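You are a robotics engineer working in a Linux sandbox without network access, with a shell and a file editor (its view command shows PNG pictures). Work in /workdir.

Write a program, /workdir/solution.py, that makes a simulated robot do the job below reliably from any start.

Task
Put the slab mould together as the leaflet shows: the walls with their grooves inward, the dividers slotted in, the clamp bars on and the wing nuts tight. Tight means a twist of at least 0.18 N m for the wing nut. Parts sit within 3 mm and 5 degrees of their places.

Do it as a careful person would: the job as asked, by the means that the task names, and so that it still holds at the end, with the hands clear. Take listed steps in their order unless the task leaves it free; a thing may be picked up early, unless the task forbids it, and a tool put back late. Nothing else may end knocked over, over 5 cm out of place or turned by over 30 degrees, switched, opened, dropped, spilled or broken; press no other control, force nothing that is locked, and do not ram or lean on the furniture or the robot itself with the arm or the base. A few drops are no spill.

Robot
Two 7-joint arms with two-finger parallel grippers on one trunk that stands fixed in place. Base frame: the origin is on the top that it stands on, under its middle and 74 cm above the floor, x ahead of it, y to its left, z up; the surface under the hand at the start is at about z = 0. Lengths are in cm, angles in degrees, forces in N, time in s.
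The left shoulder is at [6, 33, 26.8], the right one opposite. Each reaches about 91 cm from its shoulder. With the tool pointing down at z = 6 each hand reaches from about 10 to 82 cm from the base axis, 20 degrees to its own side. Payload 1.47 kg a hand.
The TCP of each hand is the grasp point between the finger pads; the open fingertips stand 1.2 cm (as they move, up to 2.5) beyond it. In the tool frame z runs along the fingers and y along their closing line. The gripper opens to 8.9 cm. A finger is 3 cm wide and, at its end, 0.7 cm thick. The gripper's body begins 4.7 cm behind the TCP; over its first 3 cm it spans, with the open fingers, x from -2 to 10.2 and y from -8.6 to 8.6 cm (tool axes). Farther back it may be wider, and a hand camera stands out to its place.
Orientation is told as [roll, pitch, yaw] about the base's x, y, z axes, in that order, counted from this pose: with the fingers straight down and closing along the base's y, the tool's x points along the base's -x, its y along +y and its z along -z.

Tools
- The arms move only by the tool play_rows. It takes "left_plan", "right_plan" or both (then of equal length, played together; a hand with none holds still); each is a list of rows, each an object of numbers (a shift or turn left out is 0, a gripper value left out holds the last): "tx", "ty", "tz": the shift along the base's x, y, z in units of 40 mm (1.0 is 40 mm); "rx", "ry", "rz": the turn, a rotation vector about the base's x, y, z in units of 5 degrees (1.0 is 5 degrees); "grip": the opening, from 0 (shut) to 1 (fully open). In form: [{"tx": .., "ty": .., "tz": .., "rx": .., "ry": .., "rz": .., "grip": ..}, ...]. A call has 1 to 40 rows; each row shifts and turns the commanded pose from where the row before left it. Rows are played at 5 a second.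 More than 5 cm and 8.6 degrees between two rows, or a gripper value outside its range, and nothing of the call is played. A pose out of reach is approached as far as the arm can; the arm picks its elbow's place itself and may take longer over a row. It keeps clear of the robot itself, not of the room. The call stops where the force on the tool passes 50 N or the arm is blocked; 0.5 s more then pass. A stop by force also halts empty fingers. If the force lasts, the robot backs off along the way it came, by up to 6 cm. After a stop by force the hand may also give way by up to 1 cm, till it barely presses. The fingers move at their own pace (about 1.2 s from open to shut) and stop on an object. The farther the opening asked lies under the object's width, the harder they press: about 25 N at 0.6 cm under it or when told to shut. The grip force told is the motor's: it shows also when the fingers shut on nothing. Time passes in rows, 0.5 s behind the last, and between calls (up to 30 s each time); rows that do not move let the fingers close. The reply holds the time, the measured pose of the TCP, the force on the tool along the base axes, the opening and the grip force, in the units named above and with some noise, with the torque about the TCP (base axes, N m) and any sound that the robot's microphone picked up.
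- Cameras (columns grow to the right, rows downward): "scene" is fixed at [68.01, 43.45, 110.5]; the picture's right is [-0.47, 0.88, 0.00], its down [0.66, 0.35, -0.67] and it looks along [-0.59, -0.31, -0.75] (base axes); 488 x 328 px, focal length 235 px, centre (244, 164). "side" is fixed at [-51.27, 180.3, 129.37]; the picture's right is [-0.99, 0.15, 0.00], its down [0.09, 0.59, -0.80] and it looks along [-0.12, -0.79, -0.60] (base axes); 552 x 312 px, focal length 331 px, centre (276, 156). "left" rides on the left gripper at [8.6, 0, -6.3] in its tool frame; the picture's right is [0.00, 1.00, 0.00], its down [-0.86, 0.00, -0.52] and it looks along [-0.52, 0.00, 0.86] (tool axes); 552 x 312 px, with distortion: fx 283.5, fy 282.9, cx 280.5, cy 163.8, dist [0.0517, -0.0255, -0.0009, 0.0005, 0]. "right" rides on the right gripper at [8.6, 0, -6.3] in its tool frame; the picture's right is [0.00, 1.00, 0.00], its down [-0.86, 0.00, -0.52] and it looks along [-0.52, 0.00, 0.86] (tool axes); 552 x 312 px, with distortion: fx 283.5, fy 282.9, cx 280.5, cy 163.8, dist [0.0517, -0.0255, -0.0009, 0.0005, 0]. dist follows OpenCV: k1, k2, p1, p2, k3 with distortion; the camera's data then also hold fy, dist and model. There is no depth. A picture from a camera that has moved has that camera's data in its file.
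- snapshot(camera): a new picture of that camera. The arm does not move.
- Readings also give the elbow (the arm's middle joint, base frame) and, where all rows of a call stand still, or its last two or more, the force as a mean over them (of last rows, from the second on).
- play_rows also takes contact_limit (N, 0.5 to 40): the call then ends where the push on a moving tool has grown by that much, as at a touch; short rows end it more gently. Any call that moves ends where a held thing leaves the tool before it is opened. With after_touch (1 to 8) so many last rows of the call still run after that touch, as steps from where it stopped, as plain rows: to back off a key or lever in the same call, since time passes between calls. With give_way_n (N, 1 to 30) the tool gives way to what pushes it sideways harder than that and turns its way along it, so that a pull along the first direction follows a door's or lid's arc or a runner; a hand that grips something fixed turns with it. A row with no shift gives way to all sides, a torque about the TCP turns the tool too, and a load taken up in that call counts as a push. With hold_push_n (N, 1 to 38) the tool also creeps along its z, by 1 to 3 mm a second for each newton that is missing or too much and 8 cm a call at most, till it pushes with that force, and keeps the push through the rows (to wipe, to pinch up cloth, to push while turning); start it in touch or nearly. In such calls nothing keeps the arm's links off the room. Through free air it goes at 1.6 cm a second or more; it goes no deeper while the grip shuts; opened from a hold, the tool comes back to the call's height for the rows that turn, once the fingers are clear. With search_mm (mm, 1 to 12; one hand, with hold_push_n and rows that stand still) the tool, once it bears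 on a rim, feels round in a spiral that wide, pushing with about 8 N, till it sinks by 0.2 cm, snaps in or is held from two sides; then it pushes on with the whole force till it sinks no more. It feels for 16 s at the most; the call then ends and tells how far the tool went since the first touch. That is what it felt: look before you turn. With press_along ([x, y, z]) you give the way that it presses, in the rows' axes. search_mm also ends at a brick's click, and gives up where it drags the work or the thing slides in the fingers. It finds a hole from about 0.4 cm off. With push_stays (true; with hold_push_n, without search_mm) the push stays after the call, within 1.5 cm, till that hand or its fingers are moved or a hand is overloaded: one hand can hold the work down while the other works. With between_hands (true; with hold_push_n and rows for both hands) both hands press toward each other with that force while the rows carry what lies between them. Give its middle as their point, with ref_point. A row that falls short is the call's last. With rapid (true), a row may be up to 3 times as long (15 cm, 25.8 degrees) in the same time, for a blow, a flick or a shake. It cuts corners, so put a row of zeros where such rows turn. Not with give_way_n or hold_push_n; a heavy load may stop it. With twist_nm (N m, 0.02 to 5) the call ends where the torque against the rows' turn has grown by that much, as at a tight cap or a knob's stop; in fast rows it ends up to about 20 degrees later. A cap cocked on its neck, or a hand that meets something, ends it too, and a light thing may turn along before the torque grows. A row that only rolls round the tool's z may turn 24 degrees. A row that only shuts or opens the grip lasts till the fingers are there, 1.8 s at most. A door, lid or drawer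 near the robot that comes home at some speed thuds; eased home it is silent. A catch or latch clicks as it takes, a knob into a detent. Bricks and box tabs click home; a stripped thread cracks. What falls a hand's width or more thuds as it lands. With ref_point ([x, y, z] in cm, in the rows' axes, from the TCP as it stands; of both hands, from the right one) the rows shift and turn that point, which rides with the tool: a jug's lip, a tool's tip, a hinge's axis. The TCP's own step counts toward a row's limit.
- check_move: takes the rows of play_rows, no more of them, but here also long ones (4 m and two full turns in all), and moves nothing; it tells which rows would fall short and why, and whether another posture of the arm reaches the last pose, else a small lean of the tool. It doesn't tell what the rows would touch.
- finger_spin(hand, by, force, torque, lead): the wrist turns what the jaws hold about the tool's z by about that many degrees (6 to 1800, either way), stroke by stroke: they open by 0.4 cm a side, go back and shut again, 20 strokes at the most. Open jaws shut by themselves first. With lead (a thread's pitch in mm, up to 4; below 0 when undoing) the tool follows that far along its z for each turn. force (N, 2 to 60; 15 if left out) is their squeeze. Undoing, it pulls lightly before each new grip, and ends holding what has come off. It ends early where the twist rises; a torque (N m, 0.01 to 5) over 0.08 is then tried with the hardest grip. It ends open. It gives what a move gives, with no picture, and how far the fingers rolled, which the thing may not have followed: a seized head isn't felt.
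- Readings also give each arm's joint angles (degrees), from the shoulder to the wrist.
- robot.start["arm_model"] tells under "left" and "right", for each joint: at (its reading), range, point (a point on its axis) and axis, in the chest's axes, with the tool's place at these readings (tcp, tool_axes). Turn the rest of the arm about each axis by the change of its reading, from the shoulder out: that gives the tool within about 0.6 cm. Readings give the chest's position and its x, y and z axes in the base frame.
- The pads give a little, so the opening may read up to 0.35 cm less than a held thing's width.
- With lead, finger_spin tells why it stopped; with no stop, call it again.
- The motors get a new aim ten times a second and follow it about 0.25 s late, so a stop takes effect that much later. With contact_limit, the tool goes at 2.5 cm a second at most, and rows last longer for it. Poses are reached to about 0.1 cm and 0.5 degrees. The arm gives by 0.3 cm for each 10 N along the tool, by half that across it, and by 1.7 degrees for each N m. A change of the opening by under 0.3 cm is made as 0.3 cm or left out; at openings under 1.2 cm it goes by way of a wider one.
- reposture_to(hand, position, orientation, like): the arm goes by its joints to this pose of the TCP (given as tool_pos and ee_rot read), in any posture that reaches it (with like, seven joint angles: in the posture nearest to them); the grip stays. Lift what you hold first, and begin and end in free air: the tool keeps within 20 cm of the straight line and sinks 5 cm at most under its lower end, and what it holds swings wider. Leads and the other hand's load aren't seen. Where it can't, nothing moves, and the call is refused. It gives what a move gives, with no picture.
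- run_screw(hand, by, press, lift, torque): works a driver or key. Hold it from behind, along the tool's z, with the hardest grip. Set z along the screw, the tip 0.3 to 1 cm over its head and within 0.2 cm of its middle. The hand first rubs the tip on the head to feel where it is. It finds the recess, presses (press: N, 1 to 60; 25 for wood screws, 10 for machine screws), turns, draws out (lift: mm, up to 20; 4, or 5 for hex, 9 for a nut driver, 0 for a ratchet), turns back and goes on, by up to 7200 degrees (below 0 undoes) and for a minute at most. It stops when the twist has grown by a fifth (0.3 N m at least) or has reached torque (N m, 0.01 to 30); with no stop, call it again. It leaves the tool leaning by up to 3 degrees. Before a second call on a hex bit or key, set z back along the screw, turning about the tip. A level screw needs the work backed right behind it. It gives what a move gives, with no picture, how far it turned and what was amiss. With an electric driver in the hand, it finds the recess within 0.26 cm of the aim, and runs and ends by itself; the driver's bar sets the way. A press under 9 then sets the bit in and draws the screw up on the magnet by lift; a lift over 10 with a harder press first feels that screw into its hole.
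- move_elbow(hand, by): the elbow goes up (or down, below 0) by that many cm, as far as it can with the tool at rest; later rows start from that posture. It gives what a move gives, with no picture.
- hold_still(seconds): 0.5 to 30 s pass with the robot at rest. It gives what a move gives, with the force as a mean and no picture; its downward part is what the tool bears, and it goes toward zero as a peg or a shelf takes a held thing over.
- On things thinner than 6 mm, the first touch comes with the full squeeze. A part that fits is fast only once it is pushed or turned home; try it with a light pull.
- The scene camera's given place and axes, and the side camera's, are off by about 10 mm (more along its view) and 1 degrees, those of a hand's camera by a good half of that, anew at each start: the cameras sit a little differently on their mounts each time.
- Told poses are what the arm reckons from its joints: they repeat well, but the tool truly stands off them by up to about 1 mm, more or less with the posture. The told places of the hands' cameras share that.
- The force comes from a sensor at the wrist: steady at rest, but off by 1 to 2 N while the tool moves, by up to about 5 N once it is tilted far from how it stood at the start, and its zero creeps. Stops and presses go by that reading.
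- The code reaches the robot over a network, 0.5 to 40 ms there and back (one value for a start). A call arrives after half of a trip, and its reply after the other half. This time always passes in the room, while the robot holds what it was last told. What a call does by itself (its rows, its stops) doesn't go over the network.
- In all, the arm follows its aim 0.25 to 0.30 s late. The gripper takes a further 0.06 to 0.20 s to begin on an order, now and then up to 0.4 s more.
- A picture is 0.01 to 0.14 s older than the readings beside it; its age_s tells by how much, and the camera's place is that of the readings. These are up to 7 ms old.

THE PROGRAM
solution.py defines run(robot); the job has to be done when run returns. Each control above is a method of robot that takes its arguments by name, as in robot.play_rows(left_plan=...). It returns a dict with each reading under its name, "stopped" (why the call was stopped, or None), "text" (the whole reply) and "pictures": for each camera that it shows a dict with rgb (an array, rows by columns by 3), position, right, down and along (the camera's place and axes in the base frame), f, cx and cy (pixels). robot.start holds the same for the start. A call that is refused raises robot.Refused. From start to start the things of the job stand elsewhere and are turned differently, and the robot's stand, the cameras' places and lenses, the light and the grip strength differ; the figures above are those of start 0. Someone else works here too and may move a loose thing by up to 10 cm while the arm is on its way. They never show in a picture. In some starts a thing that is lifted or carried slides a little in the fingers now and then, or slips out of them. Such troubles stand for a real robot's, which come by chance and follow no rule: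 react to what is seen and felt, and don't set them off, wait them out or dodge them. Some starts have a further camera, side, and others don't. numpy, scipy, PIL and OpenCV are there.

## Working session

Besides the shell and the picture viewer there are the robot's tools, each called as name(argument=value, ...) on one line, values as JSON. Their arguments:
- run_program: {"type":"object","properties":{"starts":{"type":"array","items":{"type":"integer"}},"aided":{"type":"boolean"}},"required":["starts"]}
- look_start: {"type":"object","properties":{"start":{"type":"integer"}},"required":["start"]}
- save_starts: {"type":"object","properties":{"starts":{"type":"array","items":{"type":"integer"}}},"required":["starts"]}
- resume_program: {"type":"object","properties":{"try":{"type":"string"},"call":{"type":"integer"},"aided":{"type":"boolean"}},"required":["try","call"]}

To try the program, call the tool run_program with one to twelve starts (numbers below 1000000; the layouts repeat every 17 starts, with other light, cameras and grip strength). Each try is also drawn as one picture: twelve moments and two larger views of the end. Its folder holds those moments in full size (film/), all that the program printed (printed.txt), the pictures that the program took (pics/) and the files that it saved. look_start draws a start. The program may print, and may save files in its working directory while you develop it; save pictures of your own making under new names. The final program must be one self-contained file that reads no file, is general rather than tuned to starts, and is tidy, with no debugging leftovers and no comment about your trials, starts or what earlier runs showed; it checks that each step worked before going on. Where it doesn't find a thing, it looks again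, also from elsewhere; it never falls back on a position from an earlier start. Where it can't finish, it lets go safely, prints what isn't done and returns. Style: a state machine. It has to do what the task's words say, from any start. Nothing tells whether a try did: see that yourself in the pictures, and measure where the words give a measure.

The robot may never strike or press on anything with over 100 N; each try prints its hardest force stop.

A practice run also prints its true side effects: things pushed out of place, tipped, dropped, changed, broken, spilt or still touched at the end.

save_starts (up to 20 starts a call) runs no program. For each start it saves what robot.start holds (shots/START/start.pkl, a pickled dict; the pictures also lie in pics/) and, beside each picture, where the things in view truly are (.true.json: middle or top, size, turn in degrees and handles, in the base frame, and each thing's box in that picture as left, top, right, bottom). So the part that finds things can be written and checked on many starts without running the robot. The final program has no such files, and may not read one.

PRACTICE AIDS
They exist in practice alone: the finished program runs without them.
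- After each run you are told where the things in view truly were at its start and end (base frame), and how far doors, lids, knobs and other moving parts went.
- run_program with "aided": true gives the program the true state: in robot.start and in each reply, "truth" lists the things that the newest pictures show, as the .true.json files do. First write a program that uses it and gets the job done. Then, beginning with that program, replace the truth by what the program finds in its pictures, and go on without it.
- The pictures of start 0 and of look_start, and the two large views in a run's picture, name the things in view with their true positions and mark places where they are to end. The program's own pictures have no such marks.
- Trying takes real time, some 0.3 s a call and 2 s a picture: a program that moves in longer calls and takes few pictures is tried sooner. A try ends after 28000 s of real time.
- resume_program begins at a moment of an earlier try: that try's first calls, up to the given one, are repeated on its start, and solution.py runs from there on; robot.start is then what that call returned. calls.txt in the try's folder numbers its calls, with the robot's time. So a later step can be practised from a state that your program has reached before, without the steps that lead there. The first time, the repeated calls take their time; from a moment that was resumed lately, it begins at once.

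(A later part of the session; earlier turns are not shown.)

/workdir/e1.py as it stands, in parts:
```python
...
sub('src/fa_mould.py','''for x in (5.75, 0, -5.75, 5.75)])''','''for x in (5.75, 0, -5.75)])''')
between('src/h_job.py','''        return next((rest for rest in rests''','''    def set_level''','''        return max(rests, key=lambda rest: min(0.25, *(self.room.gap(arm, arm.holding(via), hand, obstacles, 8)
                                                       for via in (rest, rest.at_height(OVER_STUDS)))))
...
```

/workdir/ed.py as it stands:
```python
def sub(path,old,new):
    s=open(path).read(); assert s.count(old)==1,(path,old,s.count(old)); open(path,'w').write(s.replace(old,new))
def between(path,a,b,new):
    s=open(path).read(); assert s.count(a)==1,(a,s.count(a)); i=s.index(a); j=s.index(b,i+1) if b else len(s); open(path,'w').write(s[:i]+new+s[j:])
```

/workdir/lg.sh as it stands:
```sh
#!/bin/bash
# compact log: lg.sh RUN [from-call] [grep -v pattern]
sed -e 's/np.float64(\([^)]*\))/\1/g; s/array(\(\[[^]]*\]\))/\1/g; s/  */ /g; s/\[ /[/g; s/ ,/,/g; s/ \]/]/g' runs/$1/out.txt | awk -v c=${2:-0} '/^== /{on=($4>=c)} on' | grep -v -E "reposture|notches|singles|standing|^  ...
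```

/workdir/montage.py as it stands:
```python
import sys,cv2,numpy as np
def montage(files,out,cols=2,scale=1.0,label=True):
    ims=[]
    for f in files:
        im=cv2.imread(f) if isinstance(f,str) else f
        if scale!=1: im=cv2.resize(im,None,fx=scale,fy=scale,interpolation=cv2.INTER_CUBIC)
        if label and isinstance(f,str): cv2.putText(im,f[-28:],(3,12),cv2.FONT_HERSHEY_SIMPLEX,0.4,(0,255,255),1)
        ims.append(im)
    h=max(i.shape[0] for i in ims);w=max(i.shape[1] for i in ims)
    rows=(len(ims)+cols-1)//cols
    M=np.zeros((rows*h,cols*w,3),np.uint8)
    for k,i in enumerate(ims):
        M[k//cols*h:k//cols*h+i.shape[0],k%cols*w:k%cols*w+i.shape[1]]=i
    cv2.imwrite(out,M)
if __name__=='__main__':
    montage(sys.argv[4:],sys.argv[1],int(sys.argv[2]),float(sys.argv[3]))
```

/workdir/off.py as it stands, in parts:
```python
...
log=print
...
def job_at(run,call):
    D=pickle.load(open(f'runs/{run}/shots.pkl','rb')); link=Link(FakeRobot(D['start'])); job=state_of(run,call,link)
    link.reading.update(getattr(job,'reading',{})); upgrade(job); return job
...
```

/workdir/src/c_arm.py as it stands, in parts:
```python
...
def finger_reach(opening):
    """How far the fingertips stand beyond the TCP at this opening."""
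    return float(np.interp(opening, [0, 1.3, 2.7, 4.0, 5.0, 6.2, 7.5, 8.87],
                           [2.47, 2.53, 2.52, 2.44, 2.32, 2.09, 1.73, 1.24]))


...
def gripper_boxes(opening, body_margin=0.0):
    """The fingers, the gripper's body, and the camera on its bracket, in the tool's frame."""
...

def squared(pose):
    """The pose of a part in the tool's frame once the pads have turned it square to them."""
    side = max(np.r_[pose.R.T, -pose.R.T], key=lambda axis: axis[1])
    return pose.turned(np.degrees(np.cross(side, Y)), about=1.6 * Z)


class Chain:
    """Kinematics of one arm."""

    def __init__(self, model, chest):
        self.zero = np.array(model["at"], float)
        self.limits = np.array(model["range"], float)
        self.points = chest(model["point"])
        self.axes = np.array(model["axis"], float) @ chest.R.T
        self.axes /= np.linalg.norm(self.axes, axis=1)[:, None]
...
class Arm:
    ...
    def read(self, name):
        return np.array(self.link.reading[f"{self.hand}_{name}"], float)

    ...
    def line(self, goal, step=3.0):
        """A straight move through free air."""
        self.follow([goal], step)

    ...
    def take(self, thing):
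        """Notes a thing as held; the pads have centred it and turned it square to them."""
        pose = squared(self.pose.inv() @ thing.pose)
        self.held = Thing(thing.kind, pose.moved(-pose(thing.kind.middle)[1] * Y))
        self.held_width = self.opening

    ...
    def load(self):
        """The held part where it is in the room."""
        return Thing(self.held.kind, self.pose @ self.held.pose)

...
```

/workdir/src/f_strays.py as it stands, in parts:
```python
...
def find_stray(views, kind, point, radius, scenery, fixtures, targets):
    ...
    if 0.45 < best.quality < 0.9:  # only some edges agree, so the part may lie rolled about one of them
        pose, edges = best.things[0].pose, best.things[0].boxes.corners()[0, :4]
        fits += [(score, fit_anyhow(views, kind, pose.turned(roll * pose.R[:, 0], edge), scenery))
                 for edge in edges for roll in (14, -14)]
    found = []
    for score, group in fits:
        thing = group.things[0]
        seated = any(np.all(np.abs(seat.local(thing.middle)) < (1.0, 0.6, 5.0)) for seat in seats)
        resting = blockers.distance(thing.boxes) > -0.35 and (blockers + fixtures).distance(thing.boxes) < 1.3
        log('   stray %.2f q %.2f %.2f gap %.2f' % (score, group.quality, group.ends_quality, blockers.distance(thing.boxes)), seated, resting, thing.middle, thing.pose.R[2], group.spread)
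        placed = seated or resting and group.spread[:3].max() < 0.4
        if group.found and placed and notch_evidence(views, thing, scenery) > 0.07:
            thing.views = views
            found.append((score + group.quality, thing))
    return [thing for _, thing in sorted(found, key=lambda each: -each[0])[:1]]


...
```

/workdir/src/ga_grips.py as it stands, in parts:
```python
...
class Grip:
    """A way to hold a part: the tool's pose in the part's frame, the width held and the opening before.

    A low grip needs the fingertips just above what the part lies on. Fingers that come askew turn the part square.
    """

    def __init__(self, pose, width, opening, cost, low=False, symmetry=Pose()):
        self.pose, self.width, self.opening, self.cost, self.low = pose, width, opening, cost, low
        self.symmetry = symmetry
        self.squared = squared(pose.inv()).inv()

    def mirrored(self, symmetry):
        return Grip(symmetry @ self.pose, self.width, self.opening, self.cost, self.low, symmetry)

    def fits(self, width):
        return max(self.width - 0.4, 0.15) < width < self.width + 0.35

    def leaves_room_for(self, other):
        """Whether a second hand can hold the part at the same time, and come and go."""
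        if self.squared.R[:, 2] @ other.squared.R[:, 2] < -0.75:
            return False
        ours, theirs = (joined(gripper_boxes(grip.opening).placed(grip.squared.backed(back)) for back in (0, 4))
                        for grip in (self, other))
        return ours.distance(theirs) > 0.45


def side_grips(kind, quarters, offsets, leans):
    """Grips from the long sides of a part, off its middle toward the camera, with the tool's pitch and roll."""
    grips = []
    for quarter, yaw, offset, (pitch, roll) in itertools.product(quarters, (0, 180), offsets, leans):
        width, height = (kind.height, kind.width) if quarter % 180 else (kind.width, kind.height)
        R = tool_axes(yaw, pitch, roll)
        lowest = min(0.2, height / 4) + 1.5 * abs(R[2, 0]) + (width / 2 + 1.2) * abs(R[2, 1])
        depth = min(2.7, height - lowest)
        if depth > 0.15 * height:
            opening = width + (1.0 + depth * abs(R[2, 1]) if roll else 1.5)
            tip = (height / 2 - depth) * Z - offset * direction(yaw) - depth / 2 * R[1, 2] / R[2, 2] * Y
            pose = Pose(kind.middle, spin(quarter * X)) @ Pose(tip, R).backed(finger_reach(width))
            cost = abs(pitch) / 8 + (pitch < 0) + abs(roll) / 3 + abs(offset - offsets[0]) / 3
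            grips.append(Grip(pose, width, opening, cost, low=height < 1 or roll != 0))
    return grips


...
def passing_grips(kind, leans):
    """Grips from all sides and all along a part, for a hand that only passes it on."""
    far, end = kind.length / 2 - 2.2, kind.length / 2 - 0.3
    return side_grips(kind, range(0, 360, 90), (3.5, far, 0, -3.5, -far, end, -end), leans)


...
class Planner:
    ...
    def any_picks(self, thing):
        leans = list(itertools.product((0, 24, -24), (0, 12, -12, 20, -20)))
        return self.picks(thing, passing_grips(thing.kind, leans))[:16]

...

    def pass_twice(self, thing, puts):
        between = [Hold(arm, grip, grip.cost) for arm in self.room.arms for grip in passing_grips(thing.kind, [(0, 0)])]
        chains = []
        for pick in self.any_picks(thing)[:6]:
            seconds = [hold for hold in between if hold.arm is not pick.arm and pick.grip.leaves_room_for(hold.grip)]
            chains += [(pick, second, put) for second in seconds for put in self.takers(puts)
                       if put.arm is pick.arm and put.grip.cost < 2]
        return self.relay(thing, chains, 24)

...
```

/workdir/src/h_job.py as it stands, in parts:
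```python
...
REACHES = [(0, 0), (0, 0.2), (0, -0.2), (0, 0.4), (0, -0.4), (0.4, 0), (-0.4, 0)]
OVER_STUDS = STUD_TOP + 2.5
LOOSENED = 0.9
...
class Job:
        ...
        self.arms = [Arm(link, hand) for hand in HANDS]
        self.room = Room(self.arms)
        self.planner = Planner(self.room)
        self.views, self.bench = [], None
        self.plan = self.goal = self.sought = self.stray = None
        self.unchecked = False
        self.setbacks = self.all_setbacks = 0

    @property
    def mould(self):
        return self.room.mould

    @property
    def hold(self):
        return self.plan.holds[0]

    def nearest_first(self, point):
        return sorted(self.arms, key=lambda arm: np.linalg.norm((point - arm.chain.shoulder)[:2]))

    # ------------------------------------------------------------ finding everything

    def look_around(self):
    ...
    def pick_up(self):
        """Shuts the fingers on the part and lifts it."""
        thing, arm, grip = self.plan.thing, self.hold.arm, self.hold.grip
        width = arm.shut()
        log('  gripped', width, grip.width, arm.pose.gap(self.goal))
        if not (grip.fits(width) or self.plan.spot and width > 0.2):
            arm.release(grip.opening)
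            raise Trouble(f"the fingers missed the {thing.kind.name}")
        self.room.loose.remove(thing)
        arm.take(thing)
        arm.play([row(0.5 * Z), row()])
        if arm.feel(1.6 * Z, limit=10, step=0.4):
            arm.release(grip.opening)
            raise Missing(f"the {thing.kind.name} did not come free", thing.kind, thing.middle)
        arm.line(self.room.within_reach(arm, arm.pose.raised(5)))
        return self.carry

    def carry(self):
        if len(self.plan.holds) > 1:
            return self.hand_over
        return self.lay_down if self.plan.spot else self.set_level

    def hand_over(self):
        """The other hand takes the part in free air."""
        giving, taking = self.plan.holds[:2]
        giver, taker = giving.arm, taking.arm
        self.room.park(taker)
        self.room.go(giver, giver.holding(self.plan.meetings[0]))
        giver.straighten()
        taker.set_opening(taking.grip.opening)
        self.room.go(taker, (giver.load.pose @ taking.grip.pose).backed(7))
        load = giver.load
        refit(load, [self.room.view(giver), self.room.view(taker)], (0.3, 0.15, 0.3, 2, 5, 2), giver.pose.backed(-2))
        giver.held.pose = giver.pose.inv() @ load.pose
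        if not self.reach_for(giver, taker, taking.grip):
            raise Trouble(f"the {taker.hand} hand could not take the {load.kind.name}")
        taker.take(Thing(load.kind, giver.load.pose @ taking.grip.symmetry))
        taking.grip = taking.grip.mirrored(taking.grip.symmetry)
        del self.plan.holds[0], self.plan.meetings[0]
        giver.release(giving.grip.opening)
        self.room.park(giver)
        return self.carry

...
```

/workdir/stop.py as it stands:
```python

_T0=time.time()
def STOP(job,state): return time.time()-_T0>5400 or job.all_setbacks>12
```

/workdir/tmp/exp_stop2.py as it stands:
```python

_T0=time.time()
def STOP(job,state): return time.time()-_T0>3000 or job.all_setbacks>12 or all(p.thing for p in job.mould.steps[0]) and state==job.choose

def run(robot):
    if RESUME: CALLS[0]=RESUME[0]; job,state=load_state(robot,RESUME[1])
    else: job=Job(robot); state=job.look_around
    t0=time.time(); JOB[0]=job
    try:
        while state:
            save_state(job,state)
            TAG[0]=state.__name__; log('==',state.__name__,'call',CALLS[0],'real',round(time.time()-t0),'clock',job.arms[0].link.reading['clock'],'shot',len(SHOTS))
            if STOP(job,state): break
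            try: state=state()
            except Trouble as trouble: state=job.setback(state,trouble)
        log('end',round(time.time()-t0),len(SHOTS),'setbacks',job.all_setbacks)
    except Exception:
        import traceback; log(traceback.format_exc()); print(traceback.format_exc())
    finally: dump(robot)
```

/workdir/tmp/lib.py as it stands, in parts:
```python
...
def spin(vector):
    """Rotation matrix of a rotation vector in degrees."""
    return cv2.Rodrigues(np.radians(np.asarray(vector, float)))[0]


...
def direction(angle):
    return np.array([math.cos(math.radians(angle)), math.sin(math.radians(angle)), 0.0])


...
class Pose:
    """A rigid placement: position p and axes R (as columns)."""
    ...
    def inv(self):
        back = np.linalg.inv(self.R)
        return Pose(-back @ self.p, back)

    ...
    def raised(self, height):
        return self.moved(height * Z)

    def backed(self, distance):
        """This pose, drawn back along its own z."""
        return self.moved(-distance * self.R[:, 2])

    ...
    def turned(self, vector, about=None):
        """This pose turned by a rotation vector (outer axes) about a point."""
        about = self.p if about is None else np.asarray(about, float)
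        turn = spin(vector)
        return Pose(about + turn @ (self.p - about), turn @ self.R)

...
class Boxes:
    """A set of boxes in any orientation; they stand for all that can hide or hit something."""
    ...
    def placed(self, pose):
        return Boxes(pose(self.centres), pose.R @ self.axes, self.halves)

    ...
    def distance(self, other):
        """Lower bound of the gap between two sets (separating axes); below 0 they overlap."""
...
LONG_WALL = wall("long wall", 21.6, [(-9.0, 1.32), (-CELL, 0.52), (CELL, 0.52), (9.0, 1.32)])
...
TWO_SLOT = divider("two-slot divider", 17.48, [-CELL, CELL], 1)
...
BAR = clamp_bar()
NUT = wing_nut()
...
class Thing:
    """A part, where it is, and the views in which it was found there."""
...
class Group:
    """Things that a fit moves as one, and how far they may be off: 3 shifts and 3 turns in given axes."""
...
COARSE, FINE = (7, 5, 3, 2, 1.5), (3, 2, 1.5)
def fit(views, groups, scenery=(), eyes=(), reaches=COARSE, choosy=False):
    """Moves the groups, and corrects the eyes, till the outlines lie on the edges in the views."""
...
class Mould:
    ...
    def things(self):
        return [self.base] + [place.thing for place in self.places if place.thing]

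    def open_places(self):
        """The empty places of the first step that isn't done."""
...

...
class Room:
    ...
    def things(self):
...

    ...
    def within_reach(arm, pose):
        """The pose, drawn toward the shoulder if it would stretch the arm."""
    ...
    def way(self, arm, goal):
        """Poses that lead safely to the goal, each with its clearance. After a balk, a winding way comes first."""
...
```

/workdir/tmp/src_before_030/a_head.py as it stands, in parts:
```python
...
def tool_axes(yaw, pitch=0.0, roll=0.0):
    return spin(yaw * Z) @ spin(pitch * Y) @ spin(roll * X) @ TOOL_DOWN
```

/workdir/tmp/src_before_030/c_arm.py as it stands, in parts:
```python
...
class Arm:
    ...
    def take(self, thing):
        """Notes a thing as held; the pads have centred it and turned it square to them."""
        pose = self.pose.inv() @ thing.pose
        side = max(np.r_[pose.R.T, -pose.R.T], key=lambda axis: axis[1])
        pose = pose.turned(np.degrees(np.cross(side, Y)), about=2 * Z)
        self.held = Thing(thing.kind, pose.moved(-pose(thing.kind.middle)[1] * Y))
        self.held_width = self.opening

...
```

```bash
cd /workdir && W=230 ./lg.sh 030_start49 134 "stray 0.[0-6]|mould q|peck|line up|rest |pressed|press " | cut -c1-230 | head -90
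```

```text
== search_near call 134 real 0 clock 291.6 shot 0
 stray 0.77 q 0.00 0.50 gap -1.27 False False [34.411 19.459 3.321] [0.003 -0.05 -0.999] [1. 1. 1. 15. 6. 4.]
 stray 0.73 q 0.79 0.16 gap 0.03 False True [34.666 11.951 1.331] [0.002 -0.933 0.359] [0.021 0.006 0.004 0.116 0.041 0.061]
 stray 0.73 q 0.79 0.14 gap 0.03 False True [34.664 11.951 1.331] [0.002 -0.933 0.359] [0.021 0.006 0.004 0.116 0.041 0.061]
 stray 0.73 q 0.84 0.99 gap -0.03 False True [34.609 11.741 1.836] [0.001 -0.818 0.576] [0.008 0.006 0.006 0.11 0.054 0.048]
 stray 0.73 q 0.78 0.17 gap 0.03 False True [34.73 11.954 1.329] [0.001 -0.933 0.359] [0.019 0.006 0.004 0.115 0.041 0.06]
 stray 0.73 q 0.78 0.15 gap 0.03 False True [34.243 11.938 1.328] [0.001 -0.933 0.36] [0.024 0.006 0.004 0.115 0.042 0.062]
 stray 0.73 q 0.78 0.16 gap 0.03 False True [34.727 11.954 1.329] [0.002 -0.933 0.359] [0.019 0.006 0.004 0.116 0.041 0.061]
 stray 0.73 q 0.84 0.99 gap -0.03 False True [34.609 11.741 1.836] [0.001 -0.818 0.576] [0.008 0.006 0.006 0.11 0.054 0.048]
 stray 0.73 q 0.79 0.17 gap 0.03 False True [34.731 11.954 1.329] [0.001 -0.933 0.359] [0.019 0.006 0.004 0.115 0.041 0.06]
 stray 0.73 q 0.78 0.14 gap 0.03 False True [34.699 11.953 1.33] [0.001 -0.933 0.359] [0.02 0.006 0.004 0.116 0.041 0.061]
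 stray 0.73 q 0.79 0.16 gap 0.03 False True [34.722 11.954 1.33] [0.002 -0.933 0.359] [0.019 0.006 0.004 0.115 0.041 0.061]
 find long wall [33.07 14.45 2.] [([34.609, 11.741, 1.836], [0.001, -0.818, 0.576])]
== choose call 154 real 34 clock 334.9 shot 4
 plan long wall [34.449 19.386 3.271] [('right', [1.6, -0., 4.825], [0., 0., -1.], 0.1, [0., -8.8, 2.], 0)] [] None
== hover call 154 real 39 clock 334.9 shot 4
 refit q 1.00 0.98 [195. 47.] [-0.027 -0.021 -0.048] [-0.027 -0.021 -0.048 0. -0. 0.095] [0.009 0.003 0.011 0. 0. 0.022]
 relocated [34.476 19.407 3.222] [0.027 0.021 -0.048] [-0. 0. 0.095]
== reach_down call 166 real 64 clock 382.6 shot 5
 down False ([-0.015, -0.078, 0.007], [-0.065, -0.016, -0.256])
== pick_up call 168 real 66 clock 387.1 shot 5
 gripped 1.2 1.2 ([-0.015, -0.058, 0.037], [0.037, -0.114, -0.256])
== set_level call 172 real 71 clock 392.0 shot 5
== line_up call 180 real 86 clock 408.4 shot 6
 refit q 1.00 0.95 [77. 18.] [0.101 -0.053 0.] [0.1 -0.047 0. -0. -0. 0.22] [0.004 0.005 0. 0. 0. 0.046]
 refit q 0.99 0.95 [77. 18.] [0.021 -0.02 0.] [0.021 -0.019 0. -0. -0. 0.053] [0.003 0.005 0. 0. 0. 0.049]
== seat call 198 real 102 clock 427.7 shot 8
 at -0.37 [-0.001 0.019 0.426]
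== let_go call 210 real 118 clock 444.4 shot 8
== check_part call 220 real 130 clock 461.1 shot 8
 long wall [-0.001 0.008 -0.] -0.07
== choose call 223 real 132 clock 464.5 shot 9
 plan long wall [34.609 11.741 1.836] [('right', [-12.999, -1.202, 3.346], [-0.001, 0.818, -0.576], -2.3, None, 0)] [] None
== hover call 223 real 150 clock 464.5 shot 9
 refit q 1.00 0.97 [127. 38.] [0.015 0.061 -0.01] [0.012 0.027 -0.056 -0. -0. 0.083] [0.009 0.009 0.018 0. 0. 0.047]
 relocated [34.62 11.768 1.78] [0.014 0.027 -0.056] [-0. -0. 0.083]
== reach_down call 226 real 161 clock 487.9 shot 10
 down False ([0.018, 0.001, -0.003], [0.19, 0.307, 0.26])
== push_part call 228 real 164 clock 492.3 shot 10
 pushed [3.998 0.138 0.] [4.052 0.159 0.033]
 TROUBLE the long wall had to be pushed free
== search_near call 231 real 171 clock 499.8 shot 10
 stray 0.73 q 0.74 0.30 gap -0.00 False True [37.862 12.112 1.361] [0.003 -0.933 0.359] [0.011 0.007 0.005 0.135 0.043 0.064]
 stray 0.73 q 0.73 0.29 gap -0.00 False True [37.86 12.112 1.362] [0.003 -0.933 0.359] [0.011 0.007 0.005 0.135 0.043 0.064]
 stray 0.73 q 0.74 0.30 gap -0.00 False True [37.863 12.112 1.361] [0.003 -0.933 0.359] [0.011 0.007 0.005 0.135 0.043 0.064]
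 stray 0.73 q 0.86 0.98 gap -0.08 False True [37.805 11.885 1.841] [0.002 -0.821 0.571] [0.006 0.006 0.004 0.142 0.038 0.043]
 stray 0.73 q 0.74 0.30 gap -0.00 False True [37.861 12.112 1.36] [0.003 -0.933 0.359] [0.011 0.007 0.005 0.135 0.043 0.064]
 stray 0.73 q 0.74 0.30 gap -0.00 False True [37.862 12.112 1.361] [0.003 -0.933 0.359] [0.012 0.007 0.005 0.135 0.043 0.064]
 stray 0.73 q 0.74 0.30 gap -0.00 False True [37.861 12.111 1.36] [0.003 -0.933 0.359] [0.011 0.007 0.005 0.135 0.043 0.064]
 stray 0.73 q 0.86 0.98 gap -0.08 False True [37.805 11.885 1.841] [0.002 -0.821 0.571] [0.006 0.006 0.004 0.142 0.038 0.042]
 stray 0.73 q 0.74 0.30 gap -0.00 False True [37.861 12.112 1.36] [0.003 -0.933 0.359] [0.012 0.007 0.005 0.135 0.043 0.064]
 stray 0.73 q 0.73 0.29 gap -0.00 False True [37.862 12.112 1.361] [0.003 -0.933 0.359] [0.011 0.007 0.005 0.135 0.043 0.064]
 stray 0.73 q 0.74 0.30 gap -0.00 False True [37.862 12.111 1.36] [0.003 -0.933 0.359] [0.011 0.007 0.005 0.135 0.043 0.064]
 find long wall [38.617 11.906 2.] [([37.805, 11.885, 1.841], [0.002, -0.821, 0.571])]
== choose call 250 real 203 clock 541.7 shot 14
 plan long wall [37.805 11.885 1.841] [('left', [8.6, -2.639, 2.958], [0., 0.978, -0.208], 8.7, None, 0), ('right', [-1.6, 0., 4.825], [0., 0., -1.], 0.7, [0., 8.8, 2.], 0)] [[35.261, 30.112, 13.418]] None
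== hover call 250 real 206 clock 541.7 shot 14
 refit q 0.99 0.91 [49. 20.] [-0.063 -0.073 -0.039] [-0.057 -0.074 0.038 -0. -0. -0.166] [0.021 0.021 0.024 0. 0. 0.121]
 relocated [37.75 11.81 1.879] [-0.061 -0.075 0.038] [-0. -0. -0.166]
== reach_down call 253 real 213 clock 557.4 shot 15
 down False ([-0.021, -0.108, 0.301], [-0.154, -0.103, -0.213])
== pick_up call 255 real 216 clock 561.9 shot 15
 gripped 2.88 5.0 ([-0.211, -0.508, -0.699], [-0.361, 0.193, -0.014])
 TROUBLE the fingers missed the long wall
== regroup call 259 real 222 clock 569.7 shot 15
== choose call 260 real 223 clock 572.6 shot 15
 plan long wall [37.75 11.81 1.879] [('left', [10.5, -2.639, 2.958], [0., 0.978, -0.208], 9.3, None, 0), ('right', [-1.6, 0., 4.825], [0., 0., -1.], 0.7, [0., 8.8, 2.], 0)] [[36.317, 30.004, 13.418]] None
== hover call 260 real 226 clock 572.6 shot 15
 refit q 0.26 0.77 [52. 20.] [0.654 -0.215 -0.309] [-0.265 -0.418 -0. -0. -0. 3.18] [0.028 0.045 0.029 0. 0. 0.492]
 TROUBLE the long wall is not where it was
== search_near call 263 real 229 clock 577.9 shot 16
 stray 0.72 q 0.56 0.28 gap -0.61 False False [38.265 11.61 1.236] [-0.014 -0.965 0.263] [0.016 0.011 0.006 0.217 0.053 0.088]
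 stray 0.72 q 0.57 0.28 gap -0.61 False False [38.268 11.611 1.238] [-0.015 -0.965 0.264] [0.016 0.011 0.006 0.216 0.054 0.088]
 stray 0.72 q 0.56 0.27 gap -0.61 False False [38.267 11.609 1.234] [-0.014 -0.965 0.264] [0.016 0.011 0.006 0.215 0.053 0.088]
 stray 0.72 q 0.82 0.86 gap -0.66 False False [38.19 11.416 1.679] [-0. -0.87 0.494] [0.009 0.007 0.005 0.176 0.041 0.046]
 stray 0.72 q 0.56 0.27 gap -0.61 False False [38.275 11.61 1.234] [-0.015 -0.965 0.264] [0.016 0.01 0.006 0.215 0.053 0.086]
 stray 0.72 q 0.57 0.26 gap -0.61 False False [38.28 11.61 1.235] [-0.015 -0.965 0.263] [0.016 0.011 0.006 0.218 0.053 0.086]
 stray 0.72 q 0.57 0.26 gap -0.61 False False [38.268 11.609 1.235] [-0.015 -0.965 0.263] [0.016 0.01 0.006 0.215 0.053 0.087]
 stray 0.72 q 0.82 0.86 gap -0.66 False False [38.191 11.416 1.679] [-0. -0.87 0.494] [0.008 0.007 0.005 0.176 0.041 0.046]
 stray 0.72 q 0.56 0.25 gap -0.61 False False [38.276 11.61 1.234] [-0.015 -0.964 0.264] [0.016 0.01 0.006 0.216 0.053 0.086]
 stray 0.72 q 0.56 0.27 gap -0.61 False False [38.275 11.61 1.235] [-0.015 -0.965 0.263] [0.016 0.01 0.007 0.217 0.053 0.087]
 stray 0.72 q 0.56 0.28 gap -0.61 False False [38.271 11.609 1.234] [-0.015 -0.965 0.264] [0.016 0.01 0.007 0.216 0.053 0.087]
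 find long wall [37.75 11.81 2.] []
 stray 0.76 q 0.54 0.29 gap -0.63 False False [38.186 11.559 1.137] [-0.007 -0.966 0.26] [0.01 0.008 0.005 0.183 0.038 0.066]
 stray 0.76 q 0.54 0.28 gap -0.63 False False [38.184 11.56 1.136] [-0.006 -0.966 0.26] [0.01 0.008 0.005 0.184 0.038 0.067]
 stray 0.76 q 0.83 0.94 gap -0.66 False False [38.188 11.416 1.664] [0. -0.871 0.491] [0.006 0.006 0.004 0.153 0.031 0.036]
 stray 0.76 q 0.54 0.29 gap -0.63 False False [38.184 11.559 1.135] [-0.007 -0.966 0.26] [0.01 0.008 0.005 0.183 0.038 0.066]
 stray 0.76 q 0.54 0.29 gap -0.63 False False [38.183 11.56 1.138] [-0.007 -0.966 0.26] [0.01 0.008 0.005 0.183 0.038 0.066]
 stray 0.76 q 0.54 0.29 gap -0.63 False False [38.186 11.559 1.135] [-0.007 -0.966 0.26] [0.01 0.008 0.005 0.183 0.038 0.066]
 stray 0.76 q 0.83 0.94 gap -0.66 False False [38.188 11.416 1.664] [0. -0.871 0.49] [0.006 0.006 0.004 0.153 0.031 0.036]
```

```bash
cd /workdir && python - <<'E'
from ed import *
f='src/ga_grips.py'
s=open(f).read()
s=s.replace('''        self.squared = squared(pose.inv()).inv()
''','').replace('.squared','.pose').replace(' Fingers that come askew turn the part square.','')
open(f,'w').write(s)
between(f,'        lowest = min(0.2, height / 4)','            grips.append(Grip(pose, width, opening, cost, low=height','''        slope, corner = abs(R[2, 1]), 1.5 * abs(R[2, 0])
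        bite = min(1.6, 0.42 * height) + slope * width / 2 if roll else height - min(0.2, height / 4)
        depth = min(2.7, bite - corner)
        if depth > 0.15 * height:
            held = min(depth, height)
            opening = width + (1.0 + slope * held if roll else 1.5)
            tip = (height / 2 - depth) * Z - offset * direction(yaw) + (held / 2 - depth) * R[1, 2] / R[2, 2] * Y
            pose = Pose(kind.middle, spin(quarter * X)) @ Pose(tip, R).backed(finger_reach(width))
            cost = abs(pitch) / 8 + (pitch < 0) + abs(roll) / (3 if width > height else 5) + abs(offset - offsets[0]) / 3
''')
sub(f,'''    def fits(self, width):''','''    @property
    def askew(self):
        """Whether the pads meet the part at a slant."""
        return np.abs(self.pose.R[:, 1]).max() < 0.99

    def fits(self, width):''')
sub(f,'''    def pass_twice(self, thing, puts):''','''    def pass_twice(self, thing, puts, picks=None):''')
sub(f,'''        for pick in self.any_picks(thing)[:6]:''','''        for pick in picks or self.any_picks(thing)[:6]:''')
sub(f,'''(0, 12, -12, 20, -20)''','''(0, 12, -12, 20, -20, 28, -28)''')
f='src/c_arm.py'
between(f,'def squared(pose):','class Chain:','')
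sub(f,'''        pose = squared(self.pose.inv() @ thing.pose)
''','''        pose = self.pose.inv() @ thing.pose
        side = max(np.r_[pose.R.T, -pose.R.T], key=lambda axis: axis[1])
        pose = pose.turned(np.degrees(np.cross(side, Y)), about=2 * Z)
''')
f='src/h_job.py'
sub(f,'''        arm.line(self.room.within_reach(arm, arm.pose.raised(5)))
        return self.carry
''','''        arm.line(self.room.within_reach(arm, arm.pose.raised(5)))
        return self.size_up if grip.askew and thing.kind is not NUT else self.carry

    def size_up(self):
        """Sees how far a part that was taken askew has turned between the pads, and plans the rest of its way anew."""
        arm, grip, thing = self.hold.arm, self.hold.grip, self.plan.thing
        view, pads = self.room.view(arm), arm.pose.backed(-2)
        groups = [Group([Thing(thing.kind, arm.load.pose.turned(roll * pads.R[:, 0], pads.p))], IN_HAND, pads)
                  for roll in range(-28, 29, 7)]
        for group in groups:
            fit([view], [group], reaches=(5,) + FINE)
        best = max(groups, key=lambda group: group.quality + group.ends_quality / 2)
        log('  size up', [(round(g.quality, 2), round(g.ends_quality, 2), (arm.pose.inv() @ g.things[0].pose).R[1].round(2)) for g in groups], grip.pose.inv().R[1])
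        if best.found:
            arm.held.pose = arm.pose.inv() @ best.things[0].pose
        grip.pose = arm.held.pose.inv()
        puts = self.planner.puts(self.mould.open_places())
        plans = (way(thing, puts, [self.hold]) for way in (self.planner.pass_once, self.planner.pass_twice))
        self.plan = next(filter(None, plans), self.plan)
        return self.carry
''')
sub(f,'''(0.3, 0.15, 0.3, 2, 5, 2), giver.pose.backed(-2))''','''IN_HAND, giver.pose.backed(-2))''')
sub(f,'''OVER_STUDS = ''','''IN_HAND = (0.3, 0.15, 0.3, 3, 5, 2)
OVER_STUDS = ''')
f='src/f_strays.py'
sub(f,'''        resting = blockers.distance(thing.boxes) > -0.35 and (blockers + fixtures).distance(thing.boxes) < 1.3
''','''        overlap = 1.1 if min(group.quality, group.ends_quality) > 0.7 else 0.35  # it may have pushed its neighbour
        resting = blockers.distance(thing.boxes) > -overlap and (blockers + fixtures).distance(thing.boxes) < 1.3
''')
E
sed -i 's/; \[h.grip.__dict__.setdefault(.squared.*$//' devlog.py off.py; grep -n "setdefault('misses'" devlog.py off.py
./build.sh devlog.py stop.py exp5.py; cat > t50.py <<'E'
from off import *
import off
job=job_at('030_start49',250)
room=job.room
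t=job.stray
t0=time.time()
picks=job.planner.any_picks(t); print(len(picks),time.time()-t0)
for h in picks: P=t.pose@h.grip.pose; print(h.arm.hand,round(h.cost,1),h.grip.width,round(h.grip.opening,1),P.p,P.R[:,2],P.R[:,1], round(gripper_boxes(h.grip.opening).placed(P).distance(t.boxes),2))
plan=job.planner.plan(job.mould.open_places(),[t]); print(plan and [(h.arm.hand,h.cost,h.grip.pose.p,h.grip.pose.R[:,2]) for h in plan.holds],time.time()-t0)
for kind in (LONG_WALL,TWO_SLOT,BAR):
    G=passing_grips(kind,list(itertools.product((0, 24, -24), (0, 12, -12, 20, -20,28,-28))))
    d=[gripper_boxes(g.opening).placed(g.pose).distance(kind.boxes) for g in G]; print(kind.name,len(G),np.percentile(d,[0,10,50,100]))
E
python t50.py
```

```text
devlog.py:78:    if job.plan: job.plan.__dict__.setdefault('misses',0); job.plan.__dict__.setdefault('push',None)
off.py:75:    if job.plan: job.plan.__dict__.setdefault('misses',0); job.plan.__dict__.setdefault('push',None)
16 3.5961642265319824
left 8.7 5.0 6.2 [46.418 11.356  3.584] [-0.008  0.388 -0.922] [-0.024  0.921  0.388] 0.52
left 9.3 1.2 2.6 [48.235 14.619  3.994] [ 0.019 -0.684 -0.729] [-0.017  0.729 -0.684] 0.47
left 10.1 1.2 2.8 [48.242 14.363  4.051] [ 0.016 -0.576 -0.818] [-0.02   0.817 -0.576] 0.4
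left 10.9 1.2 2.7 [35.152 14.049  4.391] [-0.348 -0.403 -0.847] [ 0.17   0.861 -0.479] 0.19
left 11.1 5.0 6.4 [46.409 11.716  3.318] [-0.005  0.256 -0.967] [-0.025  0.966  0.256] 0.65
left 11.5 1.2 3.1 [46.349 14.049  4.046] [ 0.013 -0.456 -0.89 ] [-0.022  0.889 -0.456] 0.27
right 11.9 1.2 2.7 [45.434 14.31   4.409] [ 0.37  -0.385 -0.846] [ 0.212 -0.851  0.48 ] 0.19
left 12.3 1.2 3.1 [48.248 14.097  4.049] [ 0.013 -0.456 -0.89 ] [-0.022  0.889 -0.456] 0.27
right 12.4 1.2 2.7 [36.837 14.092  4.394] [ 0.37  -0.385 -0.846] [ 0.212 -0.851  0.48 ] 0.19
right 12.6 5.0 6.4 [46.409 11.716  3.318] [-0.005  0.256 -0.967] [-0.025  0.966  0.256] 0.65
right 12.6 1.2 2.7 [47.334 14.358  4.412] [ 0.37  -0.385 -0.846] [ 0.212 -0.851  0.48 ] 0.19
left 13.2 1.2 2.7 [35.152 14.049  4.391] [-0.348 -0.403 -0.847] [-0.17  -0.861  0.479] 0.19
right 13.4 1.2 2.7 [36.837 14.092  4.394] [ 0.37  -0.385 -0.846] [-0.212  0.851 -0.48 ] 0.19
left 13.7 5.0 6.6 [46.403 11.972  2.948] [-0.001  0.119 -0.993] [-0.025  0.993  0.119] 0.79
right 13.9 5.0 6.6 [46.403 11.972  2.948] [-0.001  0.119 -0.993] [-0.025  0.993  0.119] 0.79
right 15.2 1.2 2.7 [45.434 14.31   4.409] [ 0.37  -0.385 -0.846] [-0.212  0.851 -0.48 ] 0.19
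[('left', np.float64(8.666893376589215), array([ 8.6  , -1.846,  2.874]), array([ 0.   ,  0.978, -0.208])), ('right', np.float64(0.7436475722361813), array([-1.6  ,  0.   ,  4.825]), array([ 0.,  0., -1.]))] 7.688076734542847
long wall 1176 [0.189 0.261 0.4   0.793]
two-slot divider 1008 [0.15  0.241 0.408 0.758]
clamp bar 1064 [0.217 0.281 0.36  0.75 ]
```

```bash
cd /workdir && sed -i 's/return spin(yaw \* Z) @ spin(pitch \* Y) @ spin(roll \* X) @ TOOL_DOWN/return spin(yaw * Z) @ spin(roll * X) @ spin(pitch * Y) @ TOOL_DOWN/' src/a_head.py && grep -n "tool_axes(.*,.*,.*)" src/*.py | grep -v "def " | cut -c1-170; ./build.sh devlog.py stop.py exp5.py; python t50.py | tail -5;  ./res.sh 030_start49 250 tmp/exp_stop2.py
```

```text
src/ga_grips.py:40:        R = tool_axes(yaw, pitch, roll)
src/ga_grips.py:215:            poses = [Pose(spot + 0.1 * Z, tool_axes(yaw)).backed(finger_reach(0)) for yaw in range(0, 360, 30)]
right 16.1 1.2 2.8 [47.214 14.331  4.278] [ 0.419 -0.406 -0.812] [-0.022  0.889 -0.456] 0.0
[('left', np.float64(8.666893376589215), array([ 8.6  , -1.846,  2.874]), array([ 0.   ,  0.978, -0.208])), ('right', np.float64(0.7436475722361813), array([-1.6  ,  0.   ,  4.825]), array([ 0.,  0., -1.]))] 6.969783544540405
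long wall 1176 [0.002 0.193 0.469 0.793]
two-slot divider 1008 [0.039 0.207 0.486 0.758]
clamp bar 1064 [0.038 0.207 0.343 0.75 ]
```

resume_program(try="030_start49", call=250, aided=true)

```text
start 49: the program ran to its end; ended at 1439 s after 281 calls; force stops 0; side effects: none; picture: runs/031_start49/film.png
truly, at the start (base frame, cm): slab mould base middle [31.3, -3.3, 4.7], turned -87.0 degrees; long wall middle [34.4, 19.3, 3.3], turned -179.0 degrees; short wall middle [34.2, 29.3, 3.3], turned -179.0 degrees; one-slot divider middle [33.3, -24.4, 3.0], turned -178.0 degrees; clamp bar middle [30.6, -33.1, 1.4], turned -178.0 degrees; long wall middle [34.5, 14.3, 3.3], turned -179.0 degrees; short wall middle [34.3, 24.3, 3.3], turned -179.0 degrees; one-slot divider middle [33.5, -28.1, 3.0], turned -178.0 degrees; clamp bar middle [30.8, -38.3, 1.4], turned -178.0 degrees; two-slot divider middle [33.2, -20.7, 3.0], turned -178.0 degrees; wing nut middle [43.0, 38.9, 0.6], turned -49.0 degrees; leaflet middle [59.6, -2.4, 13.3], turned -90.0 degrees; parts holder middle [31.4, 21.8, 1.0], turned -89.0 degrees; parts holder middle [30.5, -29.8, 1.0], turned -88.0 degrees; soap blackberry middle [42.4, -46.0, 1.4], turned -90.0 degrees; green cake slice middle [33.1, -48.6, 3.1], turned 90.0 degrees
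truly, at the end (base frame, cm): slab mould base middle [31.3, -3.3, 4.7], turned -87.0 degrees; long wall middle [40.0, -2.7, 4.5], turned 93.0 degrees; short wall middle [34.2, 29.3, 3.3], turned -179.0 degrees; one-slot divider middle [33.3, -24.4, 3.0], turned -178.0 degrees; clamp bar middle [30.6, -33.1, 1.4], turned -178.0 degrees; long wall middle [4.5, -50.0, 0.6], turned -75.0 degrees; short wall middle [34.3, 24.3, 3.3], turned -179.0 degrees; one-slot divider middle [33.5, -28.1, 3.0], turned -178.0 degrees; clamp bar middle [30.8, -38.3, 1.4], turned -178.0 degrees; two-slot divider middle [33.2, -20.7, 3.0], turned -178.0 degrees; wing nut middle [17.5, 37.2, 0.6], turned 34.0 degrees; wing nut middle [13.4, -11.0, 0.6], turned -26.0 degrees; green cake slice middle [23.4, -58.4, 3.1], turned -90.0 degrees; pink cake slice middle [23.4, -48.6, 3.1], turned 90.0 degrees; cake stand middle [29.4, -77.0, 2.6], turned -90.0 degrees; pink cake slice middle [33.1, -58.4, 3.1], turned -90.0 degrees
Setback: the long wall is not where it was.
Setback: the long wall had to be pushed free.
Setback: the long wall had to be pushed free.
Setback: the long wall had to be pushed free.
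Setback: the long wall had to be pushed free.
Setback: the long wall had to be pushed free.
Setback: the long wall had to be pushed free.
Setback: the long wall had to be pushed free.
Not done: long wall, short wall, short wall, two-slot divider, one-slot divider, one-slot divider, clamp bar, clamp bar, wing nut, wing nut, wing nut, wing nut, tightening the wing nuts.
```

```bash
cd /workdir && head -3 runs/030_start49/calls.txt | cut -c1-150; tail -2 runs/030_start49/calls.txt | cut -c1-150; grep "^==" runs/030_start49/out.txt | tail -1; sed -n 248,252p runs/030_start49/calls.txt | cut -c1-150; W=200 ./lg.sh 031_start49 250 "stray 0.[0-6]|mould q|peck|line up|rest |pressed|press " | head -30
```

```text
1 1.2 s play_rows
2 2.2 s reposture_to
3 3.1 s play_rows
498 1220.6 s snapshot
499 1233.1 s play_rows
== finish call 498 real 747 clock 1220.5 shot 84
248 540.5 s play_rows
249 541.7 s play_rows
250 541.7 s snapshot
251 554.0 s play_rows
252 557.4 s play_rows
== hover call 250 real 0 clock 541.7 shot 0
 refit q 0.13 0.14 [50. 20.] [0.546 -0.297 -0.428] [0.322 -0.531 -0. 0. -0. 6.393] [0.06 0.034 0.03 0. 0. 0.371]
 TROUBLE the long wall is not where it was
== search_near call 253 real 3 clock 546.7 shot 1
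 find long wall [37.805 11.885 2.] []
 find long wall [37.805 11.885 2.] []
== choose call 291 real 73 clock 632.2 shot 11
== search_wide call 291 real 73 clock 632.2 shot 11
 find long wall [35.6 -3.2 2.] []
 way right winding 2.0 20
 find long wall [11.6 -3.2 2.] []
 find long wall [35.6 24.8 2.] []
 find long wall [11.6 24.8 2.] []
 find long wall [35.6 -31.2 2.] []
 find long wall [11.6 -31.2 2.] []
 find long wall [35.6 48.8 2.] []
 find long wall [11.6 48.8 2.] []
 find long wall [35.6 -55.2 2.] [([8.174, -62.75, 0.575], [-0.01, 1., 0.012])]
== choose call 385 real 303 clock 905.6 shot 38
 plan long wall [8.174 -62.75 0.575] [('right', [-13.023, 2.37, 1.529], [0.01, -1., -0.012], 2.5, None, 0)] [] None
== hover call 385 real 335 clock 905.6 shot 38
 refit q 0.90 0.98 [126. 120.] [0.004 -0.013 -0.101] [-0.035 0.101 -0.014 0. -0. -0.899] [0.008 0.01 0.012 0. 0. 0.059]
 relocated [8.085 -62.809 0.561] [-0.098 -0.021 -0.014] [0. 0. -0.899]
== reach_down call 390 real 360 clock 947.9 shot 39
 down False ([-0.048, -0.027, -0.065], [0., 0., -0.445])
== push_part call 392 real 363 clock 952.4 shot 39
 pushed [-1.005 3.872 -0.] [-0.912 3.877 0.035]
 TROUBLE the long wall had to be pushed free
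== search_near call 395 real 369 clock 959.9 shot 39
 stray 0.75 q 1.00 1.00 gap 0.15 False True [7.464 -60.371 0.535] [0. 1. -0.011] [0.003 0.005 0.003 0.198 0.025 0.044]
```

View /workdir/runs/031_start49/film.png

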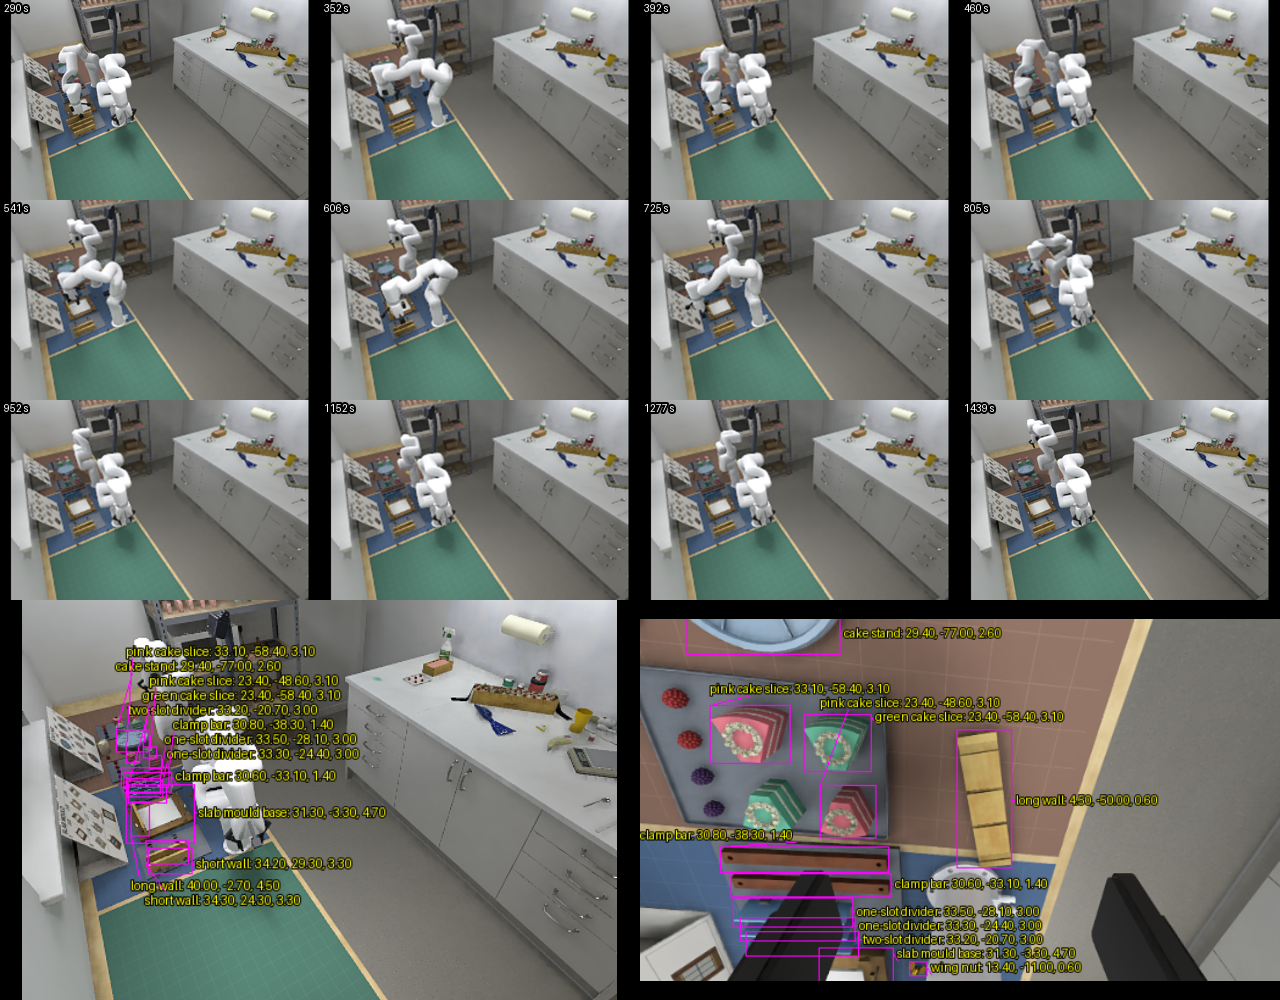

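```bash
cd /workdir && cat > t51.py <<'E'
from off import *
import off
S=pickle.load(open('runs/031_start49/states.pkl','rb')); print(sorted(S))
for c in (385,sorted(S)[-4]):
    job=job_at('031_start49',c)
    room=job.room; t=job.stray; print(t.middle,t.pose.yaw, t in room.loose)
    for k in range(2):
        t0=time.time()
        picks=job.planner.any_picks(t); print(len(picks),time.time()-t0)
        for h in picks[:4]: P=t.pose@h.grip.pose; print(h.arm.hand,round(h.cost,1),h.grip.width,round(h.grip.opening,1),P.p,P.R[:,2],P.R[:,1])
        puts=job.planner.puts(job.mould.open_places()); print([(h.arm.hand,round(h.cost,1),round(h.grip.cost,1)) for h in puts])
        plan=job.planner.plan(job.mould.open_places(),[t]); print(plan and [(h.arm.hand,h.cost,h.grip.pose.p,h.grip.pose.R[:,2]) for h in plan.holds],time.time()-t0)
        room.other_work=Boxes()
E
python t51.py
```

```text
[250, 253, 291, 385, 390, 392, 395, 406, 412, 414, 417, 427, 435, 437, 440, 454, 459, 461, 464, 477, 481, 483, 486, 504, 507, 509, 512, 522, 525, 527, 530]
[  8.174 -62.75    0.575] 104.55393027420985 True
0 4.167304992675781
[('left', np.float64(0.3), 0.0), ('right', np.float64(0.7), 0.0), ('right', np.float64(0.9), 0.0), ('left', np.float64(1.0), 0.8), ('right', np.float64(1.4), 0.8), ('right', np.float64(1.7), 0.8), ('left', np.float64(2.6), 2.5), ('left', np.float64(2.6), 0.0), ('right', np.float64(2.9), 2.5), ('left', np.float64(3.3), 0.8), ('right', np.float64(3.8), 1.5), ('left', np.float64(3.8), 3.3), ('right', np.float64(4.1), 3.3), ('right', np.float64(4.4), 2.3), ('left', np.float64(4.6), 1.5), ('right', np.float64(4.6), 1.5), ('left', np.float64(4.9), 1.5), ('left', np.float64(5.1), 2.3), ('right', np.float64(5.4), 2.3), ('right', np.float64(5.5), 2.5), ('left', np.float64(5.7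), 2.3), ('left', np.float64(5.8), 2.5), ('right', np.float64(6.1), 3.0), ('right', np.float64(6.7), 3.3), ('right', np.float64(6.8), 3.8), ('left', np.float64(7.2), 3.3)]
None 13.007171392440796
14 4.186777591705322
right 2.6 5.0 6.5 [  9.026 -66.125   2.529] [ 0.014 -0.006 -1.   ] [-0.968 -0.251 -0.012]
right 3.6 5.0 6.5 [ 10.308 -71.061   2.578] [ 0.014 -0.006 -1.   ] [-0.968 -0.251 -0.012]
right 4.0 5.0 6.5 [ 10.785 -72.9     2.597] [ 0.014 -0.006 -1.   ] [-0.968 -0.251 -0.012]
right 4.0 5.0 6.5 [  8.147 -62.738   2.495] [ 0.014 -0.006 -1.   ] [-0.968 -0.251 -0.012]
[('left', np.float64(0.3), 0.0), ('right', np.float64(0.7), 0.0), ('right', np.float64(0.9), 0.0), ('left', np.float64(1.0), 0.8), ('right', np.float64(1.4), 0.8), ('right', np.float64(1.7), 0.8), ('left', np.float64(2.6), 2.5), ('left', np.float64(2.6), 0.0), ('right', np.float64(2.9), 2.5), ('left', np.float64(3.3), 0.8), ('right', np.float64(3.8), 1.5), ('left', np.float64(3.8), 3.3), ('right', np.float64(4.1), 3.3), ('right', np.float64(4.4), 2.3), ('left', np.float64(4.6), 1.5), ('right', np.float64(4.6), 1.5), ('left', np.float64(4.9), 1.5), ('left', np.float64(5.1), 2.3), ('right', np.float64(5.4), 2.3), ('right', np.float64(5.5), 2.5), ('left', np.float64(5.7), 2.3), ('left', np.float64(5.8), 2.5), ('right', np.float64(6.1), 3.0), ('right', np.float64(6.7), 3.3), ('right', np.float64(6.8), 3.8), ('left', np.float64(7.2), 3.3)]
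[('right', np.float64(2.551783582971305), array([-3.5 ,  1.92,  2.5 ]), array([ 0., -1.,  0.])), ('left', np.float64(0.3228617053418404), array([ 1.6  , -0.   ,  4.825]), array([ 0.,  0., -1.]))] 9.426580667495728
[  4.607 -49.922   0.549] 104.86009135319364 True
0 4.404744625091553
[('left', np.float64(0.3), 0.0), ('right', np.float64(0.7), 0.0), ('right', np.float64(0.9), 0.0), ('left', np.float64(1.0), 0.8), ('right', np.float64(1.4), 0.8), ('right', np.float64(1.7), 0.8), ('left', np.float64(2.6), 2.5), ('left', np.float64(2.6), 0.0), ('right', np.float64(2.9), 2.5), ('left', np.float64(3.3), 0.8), ('right', np.float64(3.8), 1.5), ('left', np.float64(3.8), 3.3), ('right', np.float64(4.1), 3.3), ('right', np.float64(4.4), 2.3), ('left', np.float64(4.6), 1.5), ('right', np.float64(4.6), 1.5), ('left', np.float64(4.9), 1.5), ('left', np.float64(5.1), 2.3), ('right', np.float64(5.4), 2.3), ('right', np.float64(5.5), 2.5), ('left', np.float64(5.7), 2.3), ('left', np.float64(5.8), 2.5), ('right', np.float64(6.1), 3.0), ('right', np.float64(6.7), 3.3), ('right', np.float64(6.8), 3.8), ('left', np.float64(7.2), 3.3)]
None 13.292716979980469
7 4.089106321334839
right 4.7 5.0 6.5 [  6.811 -58.237   2.462] [ 0.     0.001 -1.   ] [-0.967 -0.256 -0.001]
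right 5.2 5.0 6.5 [  5.745 -54.22    2.875] [-0.104  0.394 -0.913] [-0.967 -0.256 -0.001]
right 5.3 5.0 6.5 [  7.299 -60.073   2.461] [ 0.     0.001 -1.   ] [-0.967 -0.256 -0.001]
right 6.5 5.0 6.5 [  4.848 -50.837   2.877] [-0.104  0.394 -0.913] [-0.967 -0.256 -0.001]
[('left', np.float64(0.3), 0.0), ('right', np.float64(0.7), 0.0), ('right', np.float64(0.9), 0.0), ('left', np.float64(1.0), 0.8), ('right', np.float64(1.4), 0.8), ('right', np.float64(1.7), 0.8), ('left', np.float64(2.6), 2.5), ('left', np.float64(2.6), 0.0), ('right', np.float64(2.9), 2.5), ('left', np.float64(3.3), 0.8), ('right', np.float64(3.8), 1.5), ('left', np.float64(3.8), 3.3), ('right', np.float64(4.1), 3.3), ('right', np.float64(4.4), 2.3), ('left', np.float64(4.6), 1.5), ('right', np.float64(4.6), 1.5), ('left', np.float64(4.9), 1.5), ('left', np.float64(5.1), 2.3), ('right', np.float64(5.4), 2.3), ('right', np.float64(5.5), 2.5), ('left', np.float64(5.7), 2.3), ('left', np.float64(5.8), 2.5), ('right', np.float64(6.1), 3.0), ('right', np.float64(6.7), 3.3), ('right', np.float64(6.8), 3.8), ('left', np.float64(7.2), 3.3)]
[('right', np.float64(4.658055064003468), array([-8.6 ,  1.92,  2.5 ]), array([ 0., -1.,  0.])), ('left', np.float64(0.3228617053418404), array([ 1.6  , -0.   ,  4.825]), array([ 0.,  0., -1.]))] 9.295133590698242
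```

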